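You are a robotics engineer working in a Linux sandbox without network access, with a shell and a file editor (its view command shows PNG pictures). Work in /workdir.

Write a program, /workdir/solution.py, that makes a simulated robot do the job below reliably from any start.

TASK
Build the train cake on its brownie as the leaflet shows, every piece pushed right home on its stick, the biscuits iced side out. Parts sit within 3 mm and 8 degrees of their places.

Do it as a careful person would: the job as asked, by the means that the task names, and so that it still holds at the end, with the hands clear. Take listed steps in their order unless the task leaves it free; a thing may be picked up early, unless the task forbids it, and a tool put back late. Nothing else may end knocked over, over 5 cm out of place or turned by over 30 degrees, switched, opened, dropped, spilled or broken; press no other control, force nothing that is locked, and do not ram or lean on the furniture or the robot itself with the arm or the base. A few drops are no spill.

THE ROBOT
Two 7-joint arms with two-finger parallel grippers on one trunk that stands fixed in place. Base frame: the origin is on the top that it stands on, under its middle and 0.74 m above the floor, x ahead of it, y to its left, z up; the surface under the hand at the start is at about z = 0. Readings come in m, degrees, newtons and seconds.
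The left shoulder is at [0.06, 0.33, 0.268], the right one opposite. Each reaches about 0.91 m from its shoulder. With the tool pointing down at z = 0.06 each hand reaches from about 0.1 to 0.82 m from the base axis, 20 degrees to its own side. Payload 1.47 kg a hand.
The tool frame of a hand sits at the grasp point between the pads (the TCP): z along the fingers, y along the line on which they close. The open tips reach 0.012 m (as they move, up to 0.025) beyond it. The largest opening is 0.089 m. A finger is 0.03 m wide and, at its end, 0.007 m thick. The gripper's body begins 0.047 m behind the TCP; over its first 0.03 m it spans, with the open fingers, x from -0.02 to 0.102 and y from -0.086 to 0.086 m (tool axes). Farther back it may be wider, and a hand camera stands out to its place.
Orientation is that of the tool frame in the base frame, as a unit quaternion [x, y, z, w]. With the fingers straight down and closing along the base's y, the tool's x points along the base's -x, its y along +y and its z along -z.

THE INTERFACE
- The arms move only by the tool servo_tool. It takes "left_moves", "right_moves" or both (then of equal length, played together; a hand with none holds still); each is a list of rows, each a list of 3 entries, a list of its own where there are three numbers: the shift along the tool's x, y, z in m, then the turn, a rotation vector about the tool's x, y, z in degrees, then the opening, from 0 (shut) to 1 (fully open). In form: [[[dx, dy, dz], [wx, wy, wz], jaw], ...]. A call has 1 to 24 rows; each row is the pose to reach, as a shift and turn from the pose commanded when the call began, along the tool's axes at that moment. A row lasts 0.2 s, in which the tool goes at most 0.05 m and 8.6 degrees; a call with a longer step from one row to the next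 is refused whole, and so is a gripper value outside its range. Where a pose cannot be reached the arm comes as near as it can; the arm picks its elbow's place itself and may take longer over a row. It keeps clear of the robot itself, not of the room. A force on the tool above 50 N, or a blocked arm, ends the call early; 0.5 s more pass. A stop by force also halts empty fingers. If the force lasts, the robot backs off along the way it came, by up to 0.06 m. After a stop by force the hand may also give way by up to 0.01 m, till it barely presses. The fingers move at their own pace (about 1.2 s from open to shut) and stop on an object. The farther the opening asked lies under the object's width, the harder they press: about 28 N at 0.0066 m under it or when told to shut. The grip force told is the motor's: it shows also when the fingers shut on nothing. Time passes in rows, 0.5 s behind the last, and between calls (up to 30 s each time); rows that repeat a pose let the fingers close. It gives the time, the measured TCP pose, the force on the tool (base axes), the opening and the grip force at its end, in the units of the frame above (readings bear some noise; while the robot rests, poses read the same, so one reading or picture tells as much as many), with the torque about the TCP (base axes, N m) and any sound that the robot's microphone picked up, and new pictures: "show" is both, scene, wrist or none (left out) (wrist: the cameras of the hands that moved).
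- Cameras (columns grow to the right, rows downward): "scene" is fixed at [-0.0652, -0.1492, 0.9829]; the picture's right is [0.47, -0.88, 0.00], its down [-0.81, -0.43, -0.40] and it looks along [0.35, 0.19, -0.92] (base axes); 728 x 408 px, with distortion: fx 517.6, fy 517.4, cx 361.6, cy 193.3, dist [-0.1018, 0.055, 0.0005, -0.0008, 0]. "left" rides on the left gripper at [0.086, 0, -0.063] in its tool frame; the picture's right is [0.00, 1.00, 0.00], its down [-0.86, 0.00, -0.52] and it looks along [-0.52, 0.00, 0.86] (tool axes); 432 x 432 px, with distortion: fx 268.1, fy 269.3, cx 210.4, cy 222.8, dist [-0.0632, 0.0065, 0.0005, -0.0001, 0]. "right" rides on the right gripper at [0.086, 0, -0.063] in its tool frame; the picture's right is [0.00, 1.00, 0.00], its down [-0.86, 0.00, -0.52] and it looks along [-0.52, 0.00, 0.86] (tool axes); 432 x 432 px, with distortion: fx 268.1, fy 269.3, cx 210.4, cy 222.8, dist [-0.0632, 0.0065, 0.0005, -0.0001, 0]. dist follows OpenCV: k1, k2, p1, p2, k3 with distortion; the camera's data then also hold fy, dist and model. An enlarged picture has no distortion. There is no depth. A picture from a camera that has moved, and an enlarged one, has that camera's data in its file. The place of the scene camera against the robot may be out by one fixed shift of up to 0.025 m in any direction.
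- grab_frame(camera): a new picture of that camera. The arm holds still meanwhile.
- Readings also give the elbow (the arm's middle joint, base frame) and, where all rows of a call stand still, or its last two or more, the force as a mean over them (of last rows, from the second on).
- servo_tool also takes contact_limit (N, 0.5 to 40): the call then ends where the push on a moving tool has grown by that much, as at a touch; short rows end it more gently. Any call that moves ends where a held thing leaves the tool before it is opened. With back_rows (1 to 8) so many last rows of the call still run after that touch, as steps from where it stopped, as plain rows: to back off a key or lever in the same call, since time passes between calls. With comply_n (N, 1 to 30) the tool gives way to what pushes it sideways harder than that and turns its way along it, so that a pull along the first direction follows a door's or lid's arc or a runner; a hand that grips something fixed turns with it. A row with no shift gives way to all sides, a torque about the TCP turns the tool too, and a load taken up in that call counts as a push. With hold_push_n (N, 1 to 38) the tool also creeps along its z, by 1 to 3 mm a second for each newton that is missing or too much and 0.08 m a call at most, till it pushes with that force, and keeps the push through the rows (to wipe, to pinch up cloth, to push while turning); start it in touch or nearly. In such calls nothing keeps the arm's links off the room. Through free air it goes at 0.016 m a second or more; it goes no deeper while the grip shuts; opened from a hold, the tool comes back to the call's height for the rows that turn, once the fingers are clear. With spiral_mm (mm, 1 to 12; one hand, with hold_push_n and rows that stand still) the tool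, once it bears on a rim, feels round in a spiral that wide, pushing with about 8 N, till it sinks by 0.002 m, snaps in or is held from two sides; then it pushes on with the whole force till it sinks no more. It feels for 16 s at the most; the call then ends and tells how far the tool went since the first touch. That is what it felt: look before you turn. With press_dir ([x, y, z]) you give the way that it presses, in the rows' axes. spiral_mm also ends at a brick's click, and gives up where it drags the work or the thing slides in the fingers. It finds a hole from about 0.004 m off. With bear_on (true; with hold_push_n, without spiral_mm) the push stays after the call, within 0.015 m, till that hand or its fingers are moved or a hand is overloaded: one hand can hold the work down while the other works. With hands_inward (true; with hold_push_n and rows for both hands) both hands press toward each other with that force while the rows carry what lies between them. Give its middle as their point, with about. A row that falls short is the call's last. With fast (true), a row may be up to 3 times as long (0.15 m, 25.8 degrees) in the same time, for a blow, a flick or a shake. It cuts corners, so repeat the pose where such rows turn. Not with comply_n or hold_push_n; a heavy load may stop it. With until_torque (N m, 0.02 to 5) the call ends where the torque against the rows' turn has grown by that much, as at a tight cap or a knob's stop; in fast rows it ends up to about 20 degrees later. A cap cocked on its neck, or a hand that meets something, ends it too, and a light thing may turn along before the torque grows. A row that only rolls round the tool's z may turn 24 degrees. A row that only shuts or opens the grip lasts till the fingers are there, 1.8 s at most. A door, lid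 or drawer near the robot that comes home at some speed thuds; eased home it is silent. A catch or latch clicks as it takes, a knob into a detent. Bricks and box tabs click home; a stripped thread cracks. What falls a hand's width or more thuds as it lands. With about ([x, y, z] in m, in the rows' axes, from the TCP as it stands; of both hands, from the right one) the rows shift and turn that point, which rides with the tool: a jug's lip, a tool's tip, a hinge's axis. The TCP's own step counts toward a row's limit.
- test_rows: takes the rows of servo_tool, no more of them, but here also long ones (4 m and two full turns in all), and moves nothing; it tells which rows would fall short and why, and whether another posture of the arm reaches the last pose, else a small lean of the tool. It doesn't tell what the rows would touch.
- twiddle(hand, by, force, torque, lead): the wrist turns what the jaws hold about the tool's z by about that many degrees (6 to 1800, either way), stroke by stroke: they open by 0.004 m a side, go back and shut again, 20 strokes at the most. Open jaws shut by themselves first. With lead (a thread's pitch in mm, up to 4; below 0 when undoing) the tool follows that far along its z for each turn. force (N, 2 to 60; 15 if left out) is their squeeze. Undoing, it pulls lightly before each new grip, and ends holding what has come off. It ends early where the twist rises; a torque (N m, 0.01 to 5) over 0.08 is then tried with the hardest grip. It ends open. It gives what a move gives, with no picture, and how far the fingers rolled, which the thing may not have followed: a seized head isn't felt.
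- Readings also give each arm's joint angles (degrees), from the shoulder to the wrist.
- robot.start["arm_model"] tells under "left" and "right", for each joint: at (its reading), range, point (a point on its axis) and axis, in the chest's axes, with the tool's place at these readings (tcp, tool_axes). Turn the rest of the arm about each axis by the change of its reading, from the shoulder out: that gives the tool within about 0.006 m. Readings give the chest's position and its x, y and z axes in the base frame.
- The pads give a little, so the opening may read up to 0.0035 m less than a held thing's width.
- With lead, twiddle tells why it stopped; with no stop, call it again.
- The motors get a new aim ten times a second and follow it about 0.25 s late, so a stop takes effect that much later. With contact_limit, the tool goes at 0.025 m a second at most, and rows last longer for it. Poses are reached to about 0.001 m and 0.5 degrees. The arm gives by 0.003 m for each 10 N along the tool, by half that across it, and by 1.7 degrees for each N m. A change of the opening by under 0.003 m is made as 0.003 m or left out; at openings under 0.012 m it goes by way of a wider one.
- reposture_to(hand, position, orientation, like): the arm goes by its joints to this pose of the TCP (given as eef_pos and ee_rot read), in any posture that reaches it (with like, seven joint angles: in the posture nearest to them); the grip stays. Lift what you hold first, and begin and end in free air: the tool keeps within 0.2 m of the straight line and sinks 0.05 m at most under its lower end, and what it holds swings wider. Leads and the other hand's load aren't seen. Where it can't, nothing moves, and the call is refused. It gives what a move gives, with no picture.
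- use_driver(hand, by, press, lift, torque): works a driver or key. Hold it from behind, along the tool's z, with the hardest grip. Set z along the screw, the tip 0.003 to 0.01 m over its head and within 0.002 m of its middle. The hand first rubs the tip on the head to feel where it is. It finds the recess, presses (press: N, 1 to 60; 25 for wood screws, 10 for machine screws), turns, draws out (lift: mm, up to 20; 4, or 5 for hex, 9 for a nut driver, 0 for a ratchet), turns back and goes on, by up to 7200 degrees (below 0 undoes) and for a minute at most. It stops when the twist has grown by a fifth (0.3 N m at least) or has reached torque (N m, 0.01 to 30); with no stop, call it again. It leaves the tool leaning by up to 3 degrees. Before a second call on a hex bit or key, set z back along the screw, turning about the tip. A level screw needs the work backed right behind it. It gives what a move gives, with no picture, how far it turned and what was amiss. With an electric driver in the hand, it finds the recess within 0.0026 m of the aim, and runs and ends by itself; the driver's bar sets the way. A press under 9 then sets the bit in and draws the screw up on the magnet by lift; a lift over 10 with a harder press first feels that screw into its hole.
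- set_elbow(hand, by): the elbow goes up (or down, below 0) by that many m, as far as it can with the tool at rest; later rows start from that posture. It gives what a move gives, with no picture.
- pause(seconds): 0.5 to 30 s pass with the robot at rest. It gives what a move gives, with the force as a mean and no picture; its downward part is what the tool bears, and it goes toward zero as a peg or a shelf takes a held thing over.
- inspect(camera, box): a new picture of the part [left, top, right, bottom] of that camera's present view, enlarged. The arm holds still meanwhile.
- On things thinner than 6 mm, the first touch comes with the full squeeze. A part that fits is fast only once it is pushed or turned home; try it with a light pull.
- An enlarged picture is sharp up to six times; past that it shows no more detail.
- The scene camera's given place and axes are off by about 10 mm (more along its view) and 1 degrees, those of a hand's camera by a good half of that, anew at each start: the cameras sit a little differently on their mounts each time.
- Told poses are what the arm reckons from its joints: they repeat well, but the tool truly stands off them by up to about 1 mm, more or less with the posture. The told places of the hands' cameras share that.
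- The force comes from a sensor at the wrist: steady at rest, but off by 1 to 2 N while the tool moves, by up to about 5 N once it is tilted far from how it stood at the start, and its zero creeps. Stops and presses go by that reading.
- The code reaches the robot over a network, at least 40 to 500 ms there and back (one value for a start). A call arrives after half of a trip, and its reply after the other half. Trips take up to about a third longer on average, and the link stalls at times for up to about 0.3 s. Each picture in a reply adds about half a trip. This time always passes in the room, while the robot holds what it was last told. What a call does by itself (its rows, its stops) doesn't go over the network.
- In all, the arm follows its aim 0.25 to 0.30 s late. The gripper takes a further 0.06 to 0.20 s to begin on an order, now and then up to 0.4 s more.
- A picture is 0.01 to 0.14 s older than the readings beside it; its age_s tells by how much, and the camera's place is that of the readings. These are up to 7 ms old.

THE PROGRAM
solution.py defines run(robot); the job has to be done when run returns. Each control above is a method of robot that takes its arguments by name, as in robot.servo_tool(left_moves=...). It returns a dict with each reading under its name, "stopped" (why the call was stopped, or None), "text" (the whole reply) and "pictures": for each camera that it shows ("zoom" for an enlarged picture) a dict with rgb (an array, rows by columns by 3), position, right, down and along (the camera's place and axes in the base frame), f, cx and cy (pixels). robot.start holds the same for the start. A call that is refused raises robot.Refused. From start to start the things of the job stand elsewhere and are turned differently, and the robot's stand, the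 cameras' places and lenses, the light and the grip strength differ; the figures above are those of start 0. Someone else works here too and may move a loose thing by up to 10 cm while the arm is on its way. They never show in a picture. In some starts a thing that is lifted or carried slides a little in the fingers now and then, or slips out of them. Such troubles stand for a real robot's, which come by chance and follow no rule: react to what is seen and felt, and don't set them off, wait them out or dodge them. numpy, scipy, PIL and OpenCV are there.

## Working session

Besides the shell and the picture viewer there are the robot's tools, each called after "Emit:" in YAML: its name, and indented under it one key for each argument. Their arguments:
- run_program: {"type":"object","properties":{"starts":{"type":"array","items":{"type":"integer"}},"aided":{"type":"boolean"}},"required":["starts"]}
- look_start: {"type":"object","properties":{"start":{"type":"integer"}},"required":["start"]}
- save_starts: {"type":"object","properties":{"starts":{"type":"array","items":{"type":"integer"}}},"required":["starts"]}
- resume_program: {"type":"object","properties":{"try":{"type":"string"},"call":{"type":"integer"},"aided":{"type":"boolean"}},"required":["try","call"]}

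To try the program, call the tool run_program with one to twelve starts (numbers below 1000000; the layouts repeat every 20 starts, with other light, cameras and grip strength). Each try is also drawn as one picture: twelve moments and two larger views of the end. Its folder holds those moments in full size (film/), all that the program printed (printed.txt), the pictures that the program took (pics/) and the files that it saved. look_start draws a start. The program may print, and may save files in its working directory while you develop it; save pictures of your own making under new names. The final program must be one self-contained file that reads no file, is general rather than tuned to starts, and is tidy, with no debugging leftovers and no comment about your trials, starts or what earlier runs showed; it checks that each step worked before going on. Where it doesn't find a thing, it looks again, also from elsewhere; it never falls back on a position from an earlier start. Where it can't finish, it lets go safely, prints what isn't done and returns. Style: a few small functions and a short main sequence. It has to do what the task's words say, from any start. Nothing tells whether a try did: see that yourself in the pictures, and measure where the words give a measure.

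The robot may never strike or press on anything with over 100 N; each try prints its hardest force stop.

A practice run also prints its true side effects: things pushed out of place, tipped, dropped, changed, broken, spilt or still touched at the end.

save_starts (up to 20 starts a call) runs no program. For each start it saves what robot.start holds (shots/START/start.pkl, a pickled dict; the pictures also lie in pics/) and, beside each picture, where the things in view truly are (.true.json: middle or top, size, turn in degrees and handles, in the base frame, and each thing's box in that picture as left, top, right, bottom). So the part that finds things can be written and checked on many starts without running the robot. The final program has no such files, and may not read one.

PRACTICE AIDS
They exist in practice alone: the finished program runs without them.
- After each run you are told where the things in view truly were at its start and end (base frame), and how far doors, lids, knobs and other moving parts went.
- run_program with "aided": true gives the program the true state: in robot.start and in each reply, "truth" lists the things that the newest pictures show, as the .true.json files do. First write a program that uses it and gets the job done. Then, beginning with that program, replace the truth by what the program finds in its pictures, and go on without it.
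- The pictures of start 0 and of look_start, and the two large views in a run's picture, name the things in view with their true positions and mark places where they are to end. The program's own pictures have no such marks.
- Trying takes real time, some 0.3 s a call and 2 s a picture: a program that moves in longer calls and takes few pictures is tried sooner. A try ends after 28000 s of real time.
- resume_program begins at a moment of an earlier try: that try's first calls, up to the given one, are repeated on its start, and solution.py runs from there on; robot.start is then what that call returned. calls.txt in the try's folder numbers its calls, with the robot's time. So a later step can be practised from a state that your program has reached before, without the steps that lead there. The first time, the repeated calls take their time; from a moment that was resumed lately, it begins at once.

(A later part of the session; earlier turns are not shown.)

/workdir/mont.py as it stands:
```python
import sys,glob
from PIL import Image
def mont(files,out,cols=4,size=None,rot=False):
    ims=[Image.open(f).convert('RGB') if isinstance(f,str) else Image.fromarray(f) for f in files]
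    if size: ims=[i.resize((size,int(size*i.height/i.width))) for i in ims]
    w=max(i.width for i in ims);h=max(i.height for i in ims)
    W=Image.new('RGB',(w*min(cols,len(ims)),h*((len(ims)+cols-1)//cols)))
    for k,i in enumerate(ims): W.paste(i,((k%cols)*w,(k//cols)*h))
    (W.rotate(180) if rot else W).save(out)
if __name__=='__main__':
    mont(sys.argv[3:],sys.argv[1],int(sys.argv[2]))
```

View /workdir/v/a.png

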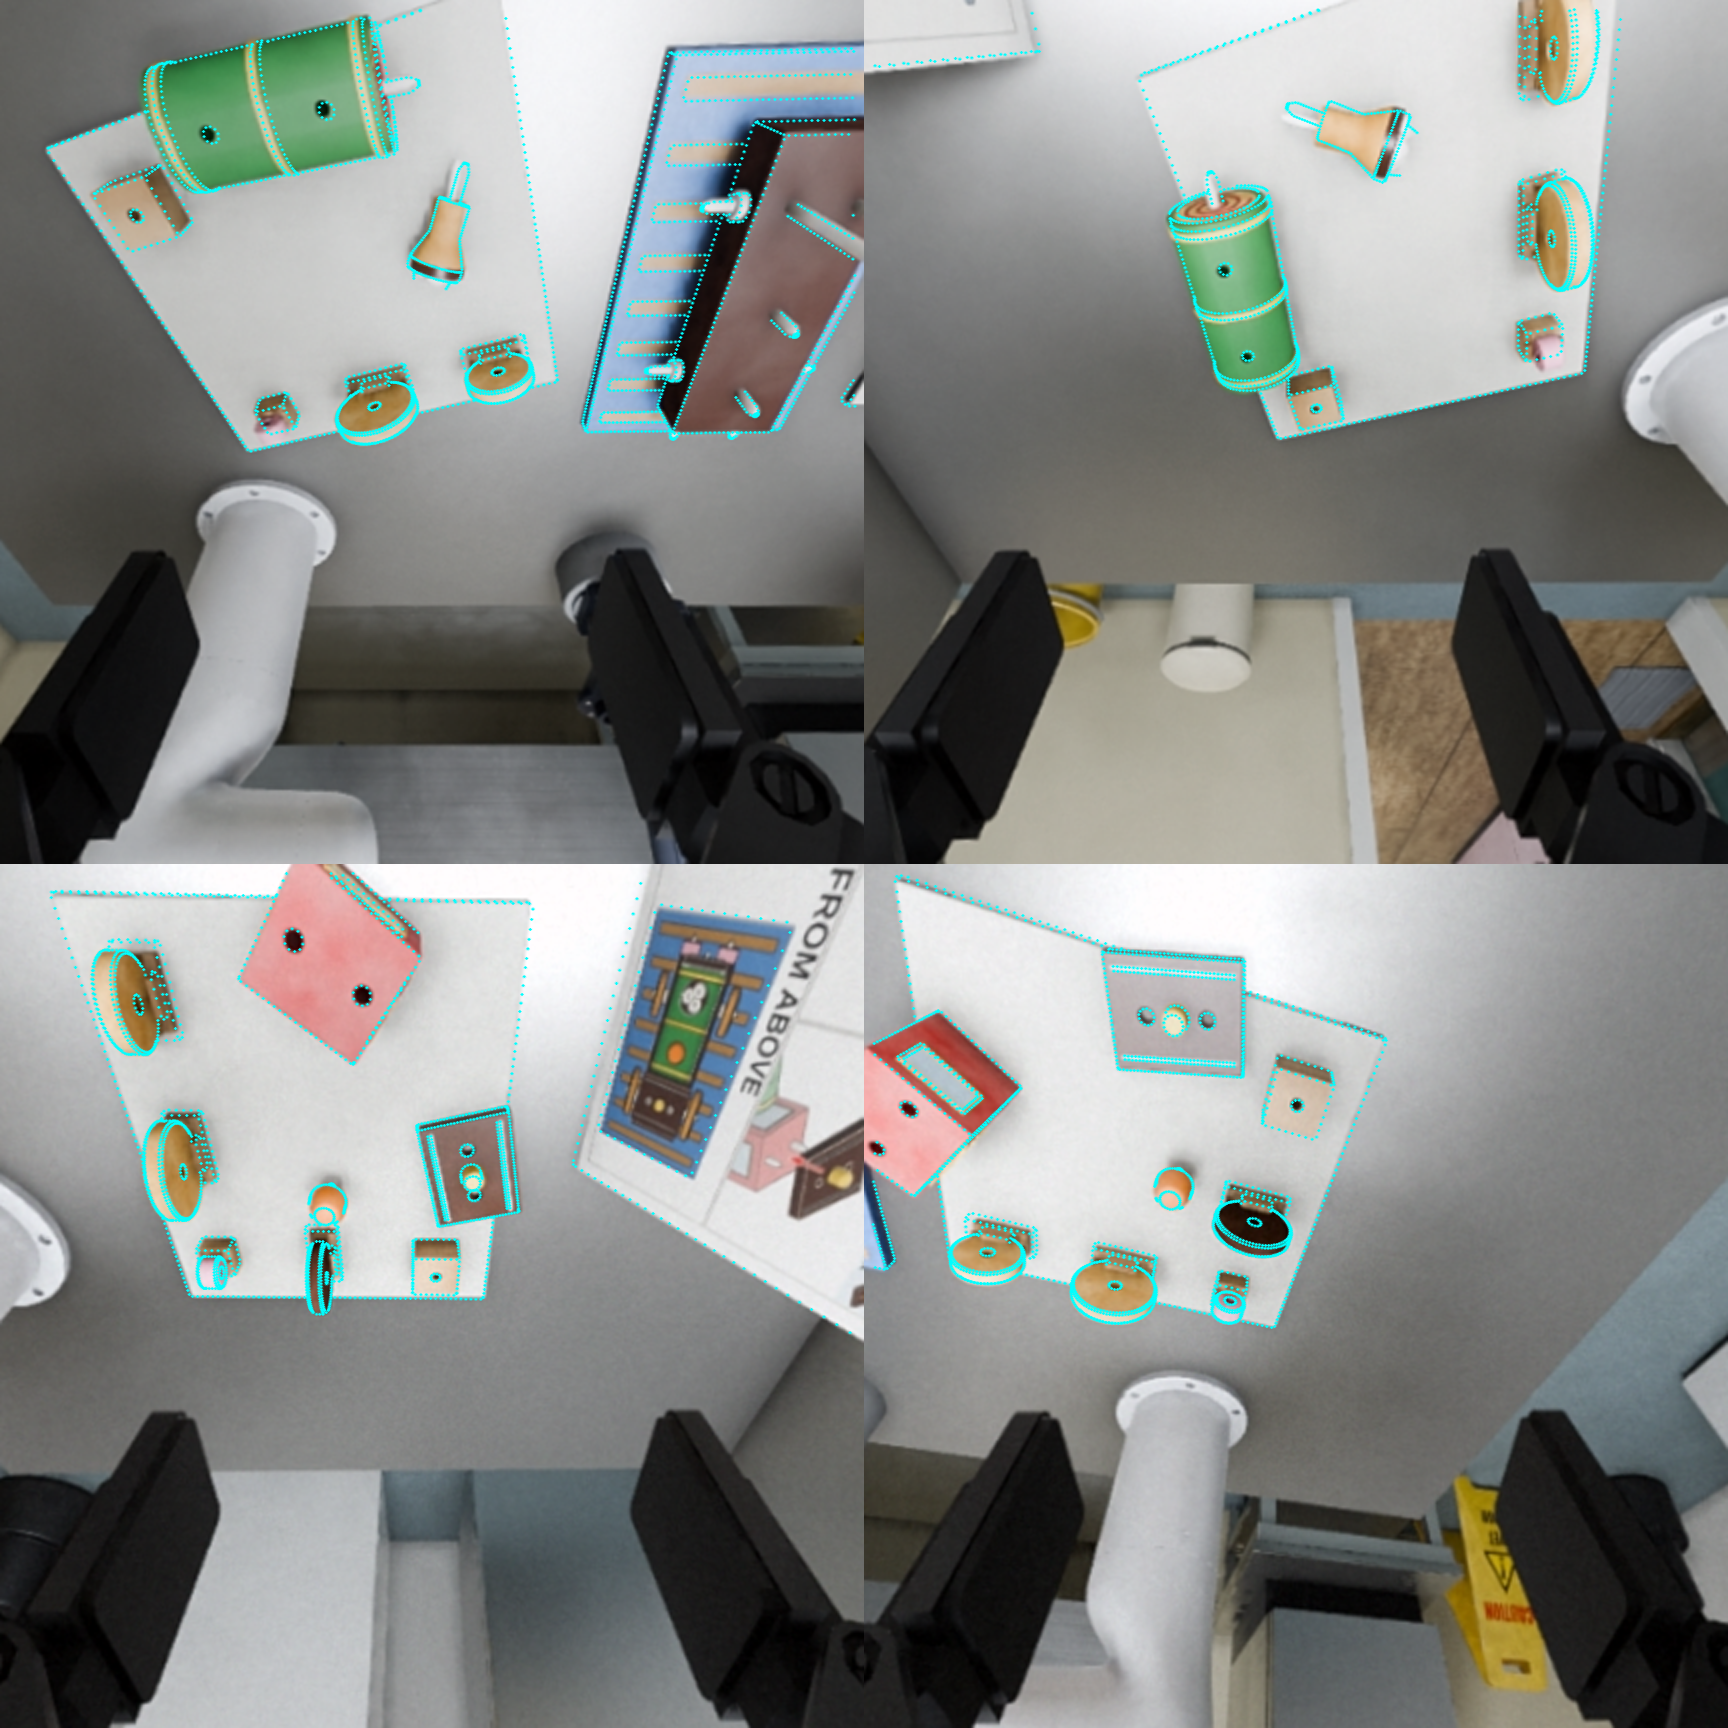

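```bash
cd /workdir && wc -l src/*.py dev.py && cat src/a_geometry.py
```

```text
  151 src/a_geometry.py
  184 src/b_things.py
  173 src/c_vision.py
   95 src/d_arm.py
   48 dev.py
  651 total
"""Builds the train cake: finds each piece with the hand cameras, pushes it home on its stick and checks it."""
import itertools

import cv2
import numpy as np
from scipy.spatial.transform import Rotation

MM = 0.001
EX, EY, EZ = np.eye(3)


# ---------------------------------------------------------------- poses and solids

def unit(v):
    return v / np.maximum(np.linalg.norm(v, axis=-1, keepdims=True), 1e-12)


def across(axis):
    """Two unit vectors square to an axis and to each other."""
    u = unit(np.cross(axis, EZ if abs(axis[2]) < 0.9 else EX))
    return u, np.cross(axis, u)


def pose(position, axes=np.eye(3)):
    T = np.eye(4)
    T[:3, :3], T[:3, 3] = axes, position
    return T


def shift(*mm):
    return pose(np.ravel(mm) * MM)


def turn(axis, degrees):
    return pose(0, Rotation.from_rotvec(axis * np.radians(degrees)).as_matrix())


def apply(T, points):
    return points @ T[:3, :3].T + T[:3, 3]


def rotvec(axes):
    return Rotation.from_matrix(axes).as_rotvec()


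def apart(A, B):
    """How far two poses lie apart, in m and degrees."""
    cosine = (np.trace(A[:3, :3].T @ B[:3, :3]) - 1) / 2
    return np.linalg.norm(A[:3, 3] - B[:3, 3]), np.degrees(np.arccos(np.clip(cosine, -1, 1)))


def spaced(length, step):
    """Fractions that spread points evenly along a length."""
    n = max(2, round(length / step))
    return (np.arange(n)[:, None] + 0.5) / n


inv = np.linalg.inv


class Shape:
    """Painted boxes and cones, given in mm, with points along their edges."""

    def __init__(self, step):
        self.step, self.boxes, self.cones, self.edges = step * MM, [], [], []
        self.low, self.high = np.full(3, np.inf), np.full(3, -np.inf)

    def grow(self, low, high):
        self.low, self.high = np.minimum(self.low, low), np.maximum(self.high, high)
        self.centre, self.radius = (self.low + self.high) / 2, np.linalg.norm(self.high - self.low) / 2

    def box(self, a, b, paint):
        low, high = np.minimum(a, b) * MM, np.maximum(a, b) * MM
        self.boxes.append((low, high, paint))
        self.grow(low, high)
        size = high - low
        for axis in np.flatnonzero(size > 2.1 * MM):
            ends = [{0} if i == axis else {0, 1} if size[i] > 1.2 * MM else {0.5} for i in range(3)]
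            t = spaced(size[axis], self.step)
            for corner in itertools.product(*ends):
                self.edges.append((low + (corner + t * np.eye(3)[axis]) * size, np.eye(3)[axis] + 0 * t))

    def lathe(self, origin, axis, profile, paint, rims=()):
        """A body of revolution from (height, radius) pairs; rims are the pairs that show as an edge."""
        origin, profile = np.array(origin) * MM, np.array(profile) * MM
        for (h0, r0), (h1, r1) in zip(profile, profile[1:]):
            self.cones.append((origin + h0 * axis, axis, h1 - h0, r0, r1, paint))
        for h, r in profile:
            self.grow(origin + h * axis - r * (1 - abs(axis)), origin + h * axis + r * (1 - abs(axis)))
        u, v = across(axis)
        for h, r in profile[list(rims)]:
            t = 2 * np.pi * spaced(max(2 * np.pi * r, 10 * self.step), self.step)
            self.edges.append((origin + h * axis + r * (np.cos(t) * u + np.sin(t) * v), np.cos(t) * v - np.sin(t) * u))

    def outline(self, eye):
        """Points and directions of all edges and of the cones' silhouettes, as seen from eye."""
        edges = list(self.edges)
        for origin, axis, length, r0, r1, _ in self.cones:
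            height = (eye - origin) @ axis
            out = eye - origin - height * axis
            c = (r0 + (r1 - r0) * height / length) / max(np.linalg.norm(out), 1e-9)
            if length > 1.4 * MM and abs(c) < 0.98:
                t = spaced(length, self.step)
                for sign in (1, -1):
                    side = c * unit(out) + sign * np.sqrt(1 - c * c) * np.cross(axis, unit(out))
                    run = length * axis + (r1 - r0) * side
                    edges.append((origin + r0 * side + t * run, unit(run) + 0 * t))
        return [np.concatenate(part) for part in zip(*edges)]

    def cast(self, eye, rays):
        """For each ray from eye: how many of its lengths away it first meets the shape, and the paint there."""
        depth, paints = np.full(len(rays), np.inf), np.full(len(rays), '', 'U8')

        def meet(t, hit, paint):
            hit = hit & (t > 0) & (t < depth)
            depth[hit], paints[hit] = t[hit], paint

        with np.errstate(all='ignore'):
            for low, high, paint in self.boxes:
                a, b = (low - eye)[:, None] / rays.T, (high - eye)[:, None] / rays.T
                near, far = np.minimum(a, b), np.maximum(a, b)
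                near = np.maximum(np.maximum(near[0], near[1]), near[2])
                meet(near, (near < far[0]) & (near < far[1]) & (near < far[2]), paint)
            squared = (rays * rays).sum(1)
            for origin, axis, length, r0, r1, paint in self.cones:
                eye_h, ray_h, slope = (eye - origin) @ axis, rays @ axis, (r1 - r0) / length
                out, eye_r = eye - origin - eye_h * axis, r0 + slope * eye_h
                a, b, c = squared - ray_h ** 2, rays @ out, out @ out
                A, B = a - (slope * ray_h) ** 2, b - eye_r * slope * ray_h
                t = (-B - np.sqrt(B * B - A * (c - eye_r ** 2))) / A
                meet(t, abs(eye_h + t * ray_h - length / 2) <= length / 2, paint)
                for h, r in ((0, r0), (length, r1)):
                    t = (h - eye_h) / ray_h
                    meet(t, (a * t + 2 * b) * t + c <= r * r, paint)
        return depth, paints

    def distance(self, points):
        """How far points lie outside the shape (below 0: inside). Mere markings are left out."""
        def outside(*beyond):
            return np.sqrt(sum(np.maximum(b, 0) ** 2 for b in beyond)) + np.minimum(np.maximum.reduce(beyond), 0)

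        found = [outside(*(abs(points - (low + high) / 2) - (high - low) / 2).T)
                 for low, high, _ in self.boxes if min(high - low) > 1.1 * MM]
        for origin, axis, length, r0, r1, _ in self.cones:
            if length > 1.1 * MM:
                h = (points - origin) @ axis
                r = np.sqrt(np.maximum(((points - origin) ** 2).sum(1) - h * h, 0))
                found.append(outside(abs(h - length / 2) - length / 2, r - np.interp(h, (0, length), (r0, r1))))
        return np.minimum.reduce(found)
```

```bash
cd /workdir && cat src/b_things.py && cat src/c_vision.py
```

```text
# ---------------------------------------------------------------- what the things look like

def add_stick(shape, foot, axis, length):
    shape.lathe(foot, axis, [(0, 3), (length - 4.2, 3), (length, 1.2)], 'white', [2])


def add_spot(shape, middle, axis, radius, paint='dark', height=0.05):
    shape.lathe(middle, axis, [(0, radius), (height, radius)], paint, [1])


def chassis_shape():
    """The brownie on its blue track; x points to the train's front, the origin lies on the table."""
    s = Shape(3)
    s.box([-119.2, -74.5, 0], [119.2, 74.5, 12], 'blue')
    for x in range(-105, 106, 30):
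        s.box([x - 5, -66, 11.8], [x + 5, 66, 12.4], 'tan')
    s.box([-92.7, -32.9, 25], [84.6, 32.9, 55.6], 'brown')
    for side in (1, -1):
        for x, z in ((47, 36.4), (-57, 42.4)):
            s.lathe([x, side * 32.9, z], side * EY, [(0, 6.8), (4.8, 6.8)], 'white', [0, 1])
            add_stick(s, [x, side * 37.7, z], side * EY, 16.3)
        add_stick(s, [84.6, side * 21, 38.1], EX, 19.4)
        add_stick(s, [-60, side * 16, 55.6], EZ, 81.4)
        add_stick(s, [25 + side * 27, 0, 55.6], EZ, 22.4)
    return s


def disc_shape(radius, half, paint, icing=None):
    """A biscuit or ring sweet; z points out of the iced side."""
    s = Shape(2)
    profile = [(-half, radius - 1.2), (1.2 - half, radius), (half - 1.2, radius), (half, radius - 1.2)]
    s.lathe([0, 0, 0], EZ, profile, paint, range(4))
    add_spot(s, [0, 0, -half], -EZ, 4.2, 'hole')
    if icing:
        add_spot(s, [0, 0, half], EZ, radius - (3.5 if icing == 'red' else 3), icing, 0.7)
        add_spot(s, [0, 0, half + 0.7], EZ, 4.55, 'hole')
    else:
        add_spot(s, [0, 0, half], EZ, 4.2, 'hole')
    return s


def boiler_shape():
    s = Shape(2.5)
    s.lathe([0, 0, 0], EX, [(-52, 27), (52, 27)], 'green', [0, 1])
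    for x in (-46, 0, 46):
        s.lathe([x, 0, 0], EX, [(-2.1, 27.6), (2.1, 27.6)], 'yellow', [0, 1])
    for end in (1, -1):
        add_spot(s, [end * 52, 0, 0], end * EX, 22.4, 'tan', 0.3)
        add_spot(s, [end * 27, 0, 26.7], EZ, 3.35, height=0.35)
    add_stick(s, [52, 0, 2], EX, 16)
    return s


def cab_shape():
    s = Shape(2.5)
    s.box([-25.55, -27.75, 0], [25.55, 27.75, 67.6], 'red')
    for side in (1, -1):
        add_spot(s, [0, side * 16, 67.6], EZ, 3.7)
        for inset, proud, paint in ((0, 1, 'yellow'), (1.9, 1.05, 'glass')):
            s.box([side * 25.55, inset - 18.8, 39.5 + inset], [side * (25.55 + proud), 18.8 - inset, 62.6 - inset], paint)
            s.box([inset - 16.9, side * 27.75, 36 + inset], [16.9 - inset, side * (27.75 + proud), 59 - inset], paint)
    return s


def roof_shape():
    s = Shape(2)
    s.box([-27.6, -34.7, 0], [27.6, 34.7, 9.2], 'brown')
    s.lathe([0, 0, 9.2], EZ, [(0, 6.4), (10.8, 6.4), (12.8, 4.9)], 'yellow', [0, 2])
    for side in (1, -1):
        add_spot(s, [0, side * 16, 9.2], EZ, 4)
        s.box([side * 21 - 1, -31, 9.2], [side * 21 + 1, 31, 10.2], 'white')
    return s


def gumdrop_shape():
    s = Shape(1.5)
    s.lathe([0, 0, 0], EZ, [(0, 11.35), (10.3, 10.95), (16.2, 8.5), (19, 6)], 'orange', [0, 3])
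    add_stick(s, [0, 0, 0], -EZ, 20)
    return s


def funnel_shape():
    s = Shape(1.5)
    s.lathe([0, 0, 0], EZ, [(0, 9), (18, 9), (34, 16)], 'tan', [0])
    s.lathe([0, 0, 0], EZ, [(34, 16.1), (40.2, 16.1)], 'brown', [0, 1])
    s.cones.append((EZ * 40.2 * MM, EZ, 7 * MM, 12 * MM, 10 * MM, 'white'))
    add_stick(s, [0, 0, 0], -EZ, 20)
    return s


def board_shape(side):
    """A cake board with its holders and its block; x points away from the robot."""
    s = Shape(4)
    s.box([-115, -125, 0], [115, 125, 8], 'white')
    for x, y in [(-80, -85 * side), (-80, 0)] + [(-5, -80)] * (side < 0):
        s.box([x - 11, y - 22, 8], [x + 11, y + 22, 16], 'wood')
        s.box([x - 9, y - 10, 16], [x + 9, y + 10, 25], 'wood')
    s.box([-91, 80 * side - 11, 8], [-69, 80 * side + 11, 25], 'wood')
    s.box([59, 85 * side - 16, 8], [91, 85 * side + 16, 32], 'wood')
    add_spot(s, [75, 85 * side, 32], EZ, 3.4)
    return s


def leaflet_shape():
    """The leaflet's sheet; x runs up the page from the middle of its foot, z points out of it."""
    s = Shape(6)
    s.box([0, -210, -3], [305, 210, 0], 'white')
    s.box([13, -181, 0], [82, -70, 0.2], 'print')
    return s


def finger_reach(opening):
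    """How far (mm) the fingertips stand beyond the TCP; they swing on a parallelogram."""
    return np.sqrt(58 ** 2 - (opening / 2 - 7) ** 2) - 33


def hand_boxes(opening):
    """The gripper in the tool frame (mm): two corners and the spacing of test points for each box."""
    half, tip = opening / 2, finger_reach(opening)
    finger = [([-15, half, tip - 9], [15, half + 7, tip], 3.5), ([-15, half, tip - 43], [15, half + 14, tip - 9], 5),
              ([-11, half, tip - 56], [11, half + 28, tip - 43], 8), ([-11, 0, -85], [11, min(half + 50, 87), tip - 56], 10)]
    mirrored = [(np.multiply(a, [1, -1, 1]), np.multiply(b, [1, -1, 1]), step) for a, b, step in finger]
    return finger + mirrored + [([-24, -52, -70], [32, 52, -45], 10), ([-45, -52, -150], [37, 52, -70], 18),
                                ([-57, -25, -120], [-30, 25, -80], 14), ([32, -18, -110], [112, 18, -46], 10),
                                ([-40, -40, -270], [40, 40, -150], 30), ([-70, -70, -380], [70, 70, -270], 45)]


def hand_shape(opening):
    s = Shape(50)
    for a, b, _ in hand_boxes(opening)[:9]:
        s.box(a, b, 'dark')
    return s


class Thing:
    """A shape at a place."""

    def __init__(self, shape, T, kind=None):
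        self.shape, self.T, self.kind = shape, T, kind

    def at(self, T):
        return Thing(self.shape, T, self.kind)

    @property
    def centre(self):
        return apply(self.T, self.shape.centre)

    def cast(self, eye, rays):
        back = inv(self.T)
        return self.shape.cast(apply(back, eye), rays @ back[:3, :3].T)

    def distance(self, points):
        return self.shape.distance(apply(inv(self.T), points))


class Kind:
    """A sort of thing: its shape, its telling paint, and the ways it may rest, as (turn, height in mm)."""

    def __init__(self, name, shape, paint, rests):
        self.name, self.shape, self.paint = name, shape, paint
        self.rests = [shift(0, 0, height) @ T for T, height in rests]


LEVEL, UPENDED = np.eye(4), turn(EX, 180)


def disc_kind(name, radius, half, paint, icing, holder):
    rests = [(turn(EY, 90), holder), (LEVEL, half + 4), (UPENDED, half + 4), (turn(EY, 90), radius + 4)]
    return Kind(name, disc_shape(radius, half, paint, icing), paint, rests)


CHASSIS = Kind('brownie', chassis_shape(), 'blue', [(LEVEL, 0)])
LEAFLET = Kind('leaflet', leaflet_shape(), 'print', [(turn(EY, -60), 0)])
LARGE = disc_kind('large wheel', 27.9, 5, 'tan', 'red', 43)
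SMALL = disc_kind('small wheel', 21.9, 5, 'tan', 'red', 37)
RING = disc_kind('ring sweet', 11, 6.5, 'pink', None, 35)
BISCUIT = disc_kind('chocolate biscuit', 24.85, 4.5, 'brown', 'yellow', 40)
BOILER = Kind('boiler', boiler_shape(), 'green', [(LEVEL, 30)])
CAB = Kind('cab', cab_shape(), 'red', [(LEVEL, 6)])
ROOF = Kind('roof', roof_shape(), 'brown', [(LEVEL, 6)])
GUMDROP = Kind('gumdrop', gumdrop_shape(), 'orange', [(LEVEL, 28), (turn(EY, 90), 15), (UPENDED, 23)])
FUNNEL = Kind('funnel', funnel_shape(), 'tan', [(turn(EY, 78), 13), (UPENDED, 44), (LEVEL, 32)])


# ---------------------------------------------------------------- seeing

# Hue, its half width, and the ranges of saturation and value.
PAINTS = {'white': (0, 180, -1, 0.16, 0.3, 9), 'dark': (0, 180, -1, 9, -1, 0.33), 'hole': (0, 180, -1, 9, -1, 0.33),
          'brown': (355, 45, 0.05, 9, -1, 0.68), 'blue': (214, 18, 0.25, 9, 0.1, 9), 'print': (214, 18, 0.2, 9, 0.1, 9),
          'tan': (33, 12, 0.2, 9, 0.15, 9), 'wood': (30, 12, 0.15, 9, 0.15, 9), 'green': (135, 35, 0.25, 9, 0.08, 9),
          'yellow': (50, 10, 0.35, 9, 0.2, 9), 'red': (358, 12, 0.3, 9, 0.12, 9), 'pink': (330, 18, 0.12, 0.6, 0.25, 9),
          'orange': (24, 10, 0.4, 9, 0.25, 9), 'glass': (205, 25, 0.08, 0.45, 0.25, 9)}


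def has_paint(hsv, paint):
    """How well colours agree with a paint, from 0 to 1."""
    hue, width, s0, s1, v0, v1 = PAINTS[paint]
    h, s, v = np.moveaxis(hsv, -1, 0)
    margins = [(width + 5 * (width == 180) - abs((h - hue + 180) % 360 - 180)) / 8,
               (s - s0) * 10, (s1 - s) * 10, (v - v0) * 10, (v1 - v) * 10]
    return np.prod([np.clip(margin + 0.5, 0, 1) for margin in margins], axis=0)


def white_balance(picture):
    """Channel gains that make the commonest colour, that of the table and the boards, grey."""
    rgb = cv2.blur(picture['rgb'][:280], (5, 5)).reshape(-1, 3).astype(float) + 1
    shares = (rgb / rgb.mean(1, keepdims=True))[(rgb.mean(1) > 70) & (rgb.max(1) < 245)]
    return 1 / np.median(shares, axis=0)


def camera_pose(picture):
    axes = np.array([picture['right'], picture['down'], picture['along']]).T
    return pose(picture['position'], Rotation.from_matrix(axes).as_matrix())


def sample(image, uv):
    rows = uv.reshape(len(uv), -1, 2).astype(np.float32)
    found = cv2.remap(image, rows, None, cv2.INTER_LINEAR, borderMode=cv2.BORDER_REPLICATE)
    return found.reshape(uv.shape[:-1] + image.shape[2:])


class View:
    """A picture of a hand camera, freed of distortion and colour cast, with the hand that stands in it."""

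    def __init__(self, picture, eye, balance, hand):
        rgb, self.f, self.middle = picture['rgb'], picture['f'], np.array([picture['cx'], picture['cy']]) - 0.5
        if 'dist' in picture:
            K = np.array([[self.f, 0, self.middle[0]], [0, self.f, self.middle[1]], [0, 0, 1]])
            told = K + np.diag([0, picture['fy'] - self.f, 0])
            rgb = cv2.undistort(rgb, told, np.array(picture['dist']), None, K)
        self.rgb = (rgb * balance).astype(np.float32)
        self.tone = cv2.GaussianBlur(np.sqrt(self.rgb + 6) * 16, (0, 0), 0.7)
        self.told, self.hand, self.masks = camera_pose(picture), hand, {}
        self.T = self.told @ eye

    @property
    def eye(self):
        return self.T[:3, 3]

    def project(self, points):
        seen = apply(inv(self.T), points)
        return self.middle + self.f * seen[..., :2] / np.maximum(seen[..., 2:], MM)

    def mask(self, paint):
        if paint not in self.masks:
            hsv = cv2.cvtColor(cv2.GaussianBlur(self.rgb, (0, 0), 0.6) / 255, cv2.COLOR_RGB2HSV)
            self.masks[paint] = has_paint(hsv, paint).astype(np.float32)
        return self.masks[paint]

    def frames(self, uv):
        return ((uv > 4) & (uv < np.array(self.rgb.shape[1::-1]) - 5)).all(-1)

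    def shows(self, points, others):
        """Which points lie in the picture, hidden neither by the hand nor by the other things."""
        shown = self.frames(self.project(points))
        for thing in [self.hand, *others]:
            rays, toward = points - self.eye, thing.centre - self.eye
            near = shown & (toward @ toward - (unit(rays) @ toward) ** 2 < thing.shape.radius ** 2)
            if near.any():
                shown[near] = thing.cast(self.eye, rays[near])[0] > 0.995
        return shown


def visible_edges(thing, view, others):
    """The thing's edge points that a view shows, their directions, and the paints on either side."""
    points, tangents = thing.shape.outline(apply(inv(thing.T), view.eye))
    points, tangents = apply(thing.T, points), tangents @ thing.T[:3, :3].T
    sideways = np.cross(unit(points - view.eye), tangents)
    keep = view.shows(points, others) & (np.linalg.norm(sideways, axis=1) > 0.3)
    points, tangents, sideways = points[keep], tangents[keep], unit(sideways[keep]) * 0.4 * MM
    (near, left), (far, right) = [thing.cast(view.eye, unit(points + s - view.eye)) for s in (-sideways, sideways)]
    keep = np.maximum(near, far) > np.linalg.norm(points - view.eye, axis=1) - 1.2 * MM
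    return points[keep], tangents[keep], left[keep], right[keep]


def match_edges(view, points, tangents, left, right, reach):
    """Looks across each edge point for the step between its paints. Gives directions, offsets (px) and weights."""
    uv = view.project(points)
    along = unit(view.project(points + 1e-4 * tangents) - uv)
    normal = along[:, ::-1] * [-1, 1]
    span = max(2, reach * view.f / np.median(np.linalg.norm(points - view.eye, axis=1)))
    steps = np.arange(-int(2 * span) - 6, int(2 * span) + 7) / 2
    lines = uv[:, None] + steps[:, None] * normal[:, None]
    tones = sum(sample(view.tone, lines + k * along[:, None]) for k in (-1.5, 0, 1.5)) / 3
    hsv = cv2.cvtColor(np.maximum((tones / 16) ** 2 - 6, 0.5) / 255, cv2.COLOR_RGB2HSV)
    agree = np.zeros((len(uv), len(steps) - 8))
    for paint in {*left, *right} - {''}:
        i = (left == paint) | (right == paint)
        mask, on_left, on_right = has_paint(hsv[i], paint), (left[i] == paint)[:, None], (right[i] == paint)[:, None]
        before, after = mask[:, :-8], mask[:, 8:]
        agree[i] += np.where(on_left & on_right, 0.3 * before * after, np.where(on_left, 1, -1) * (before - after))
    agree = np.clip(agree, -0.12, 1) + 0.15
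    slope = np.linalg.norm(tones[:, 4:-2] - tones[:, 2:-4], axis=2)
    a, b, c, steps = slope[:, :-2], slope[:, 1:-1], slope[:, 2:], steps[4:-4]
    merit = np.minimum(b, 25) * agree * ((b >= a) & (b > c)) * np.exp(-0.6 * (steps / span) ** 2)
    best = np.arange(len(uv)), merit.argmax(1)
    offset = steps[best[1]] + 0.25 * (a - c)[best] / np.minimum((a - 2 * b + c)[best], -1e-6)
    weight = np.clip((b[best] - 2) / 8, 0, 1) * (merit[best] > 0) * agree[best]
    return normal, np.where(weight > 0, offset, 0), weight


def fit(thing, views, others, doubt, reaches, axes=np.eye(3), calibrate=False):
    """Moves a thing till its edges lie on those in the views. Gives it and the share of edges that agree.

    doubt holds how far it may be off, in mm along and degrees about the axes; reaches, how far (mm) each round
    looks. With calibrate, the camera's place on its hand is fitted too, and the views are moved with it.
    """
    both = np.kron(np.eye(2), axes)
    prior = both @ np.diag((doubt * np.repeat([MM, np.pi / 180], 3)) ** -2.0) @ both.T
    T = thing.T
    for reach in np.array(reaches) * MM:
        H = np.diag([1e3 if calibrate else 1e16] * 12)
        H[:6, :6] = prior
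        pull = np.r_[prior @ np.r_[(thing.T - T)[:3, 3], rotvec(thing.T[:3, :3] @ inv(T[:3, :3]))], np.zeros(6)]
        agreeing = []
        for view in views:
            points, *edges = visible_edges(thing.at(T), view, others)
            if len(points) < 5:
                continue
            normal, offset, weight = match_edges(view, points, *edges, reach)
            seen = apply(inv(view.T), points)
            miss = offset * seen[:, 2] / view.f
            push = np.c_[normal, -(normal * seen[:, :2]).sum(1) / seen[:, 2]]
            outward = push @ view.T[:3, :3].T
            J = np.c_[outward, np.cross(points - T[:3, 3], outward), -push, -np.cross(seen, push)]
            agreeing += list((weight > 0.1) & ((abs(miss) < 0.6 * MM) | (abs(offset) < 0.7)))
            weight = weight / (1 + (miss / reach / 0.4) ** 2) ** 2 / max(0.5 * MM, reach / 2) ** 2
            H, pull = H + J.T @ (J * weight[:, None]), pull + J.T @ (weight * miss)
        x = np.linalg.solve(H, pull)
        T = pose(T[:3, 3] + x[:3], Rotation.from_rotvec(x[3:6]).as_matrix() @ T[:3, :3])
        for view in views * calibrate:
            view.T = view.T @ pose(x[6:9], Rotation.from_rotvec(x[9:]).as_matrix())
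    return thing.at(T), sum(agreeing) / max(len(agreeing), 20)


def likeness(thing, views, others, shifts=np.zeros((1, 3))):
    """How well the views' colours agree with the thing, from -1 to 1, for each shift of it."""
    grid = np.linspace(-1.15, 1.15, 26) * thing.shape.radius
    sums = np.zeros((4, len(shifts)))
    for view in views:
        u, v = across(unit(thing.centre - view.eye))
        rays = (thing.centre - view.eye + grid[:, None, None] * u + grid[:, None] * v).reshape(-1, 3)
        depth, paints = thing.cast(view.eye, rays)
        on = paints != ''
        near = cv2.dilate(on.reshape(26, 26).astype(np.uint8), np.ones((5, 5))).ravel() > 0
        points = view.eye + rays * np.where(on, depth, 1)[:, None]
        shown = near & view.shows(points, others)
        moved = view.project(thing.centre + shifts) - view.project(thing.centre)
        for paint in set(paints[shown]) - {'hole'}:
            uv = view.project(points[shown & (paints == paint)]) + moved[:, None]
            weight = view.frames(uv) * (np.mean(paints[on] == paint) ** -0.35 if paint else 1)
            row = 0 if paint else 2
            sums[row] += (weight * sample(view.mask(paint or thing.kind.paint), uv)).sum(1)
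            sums[row + 1] += weight.sum(1)
    return sums[0] / (sums[1] + 15) - 0.7 * sums[2] / (sums[3] + 5)
```

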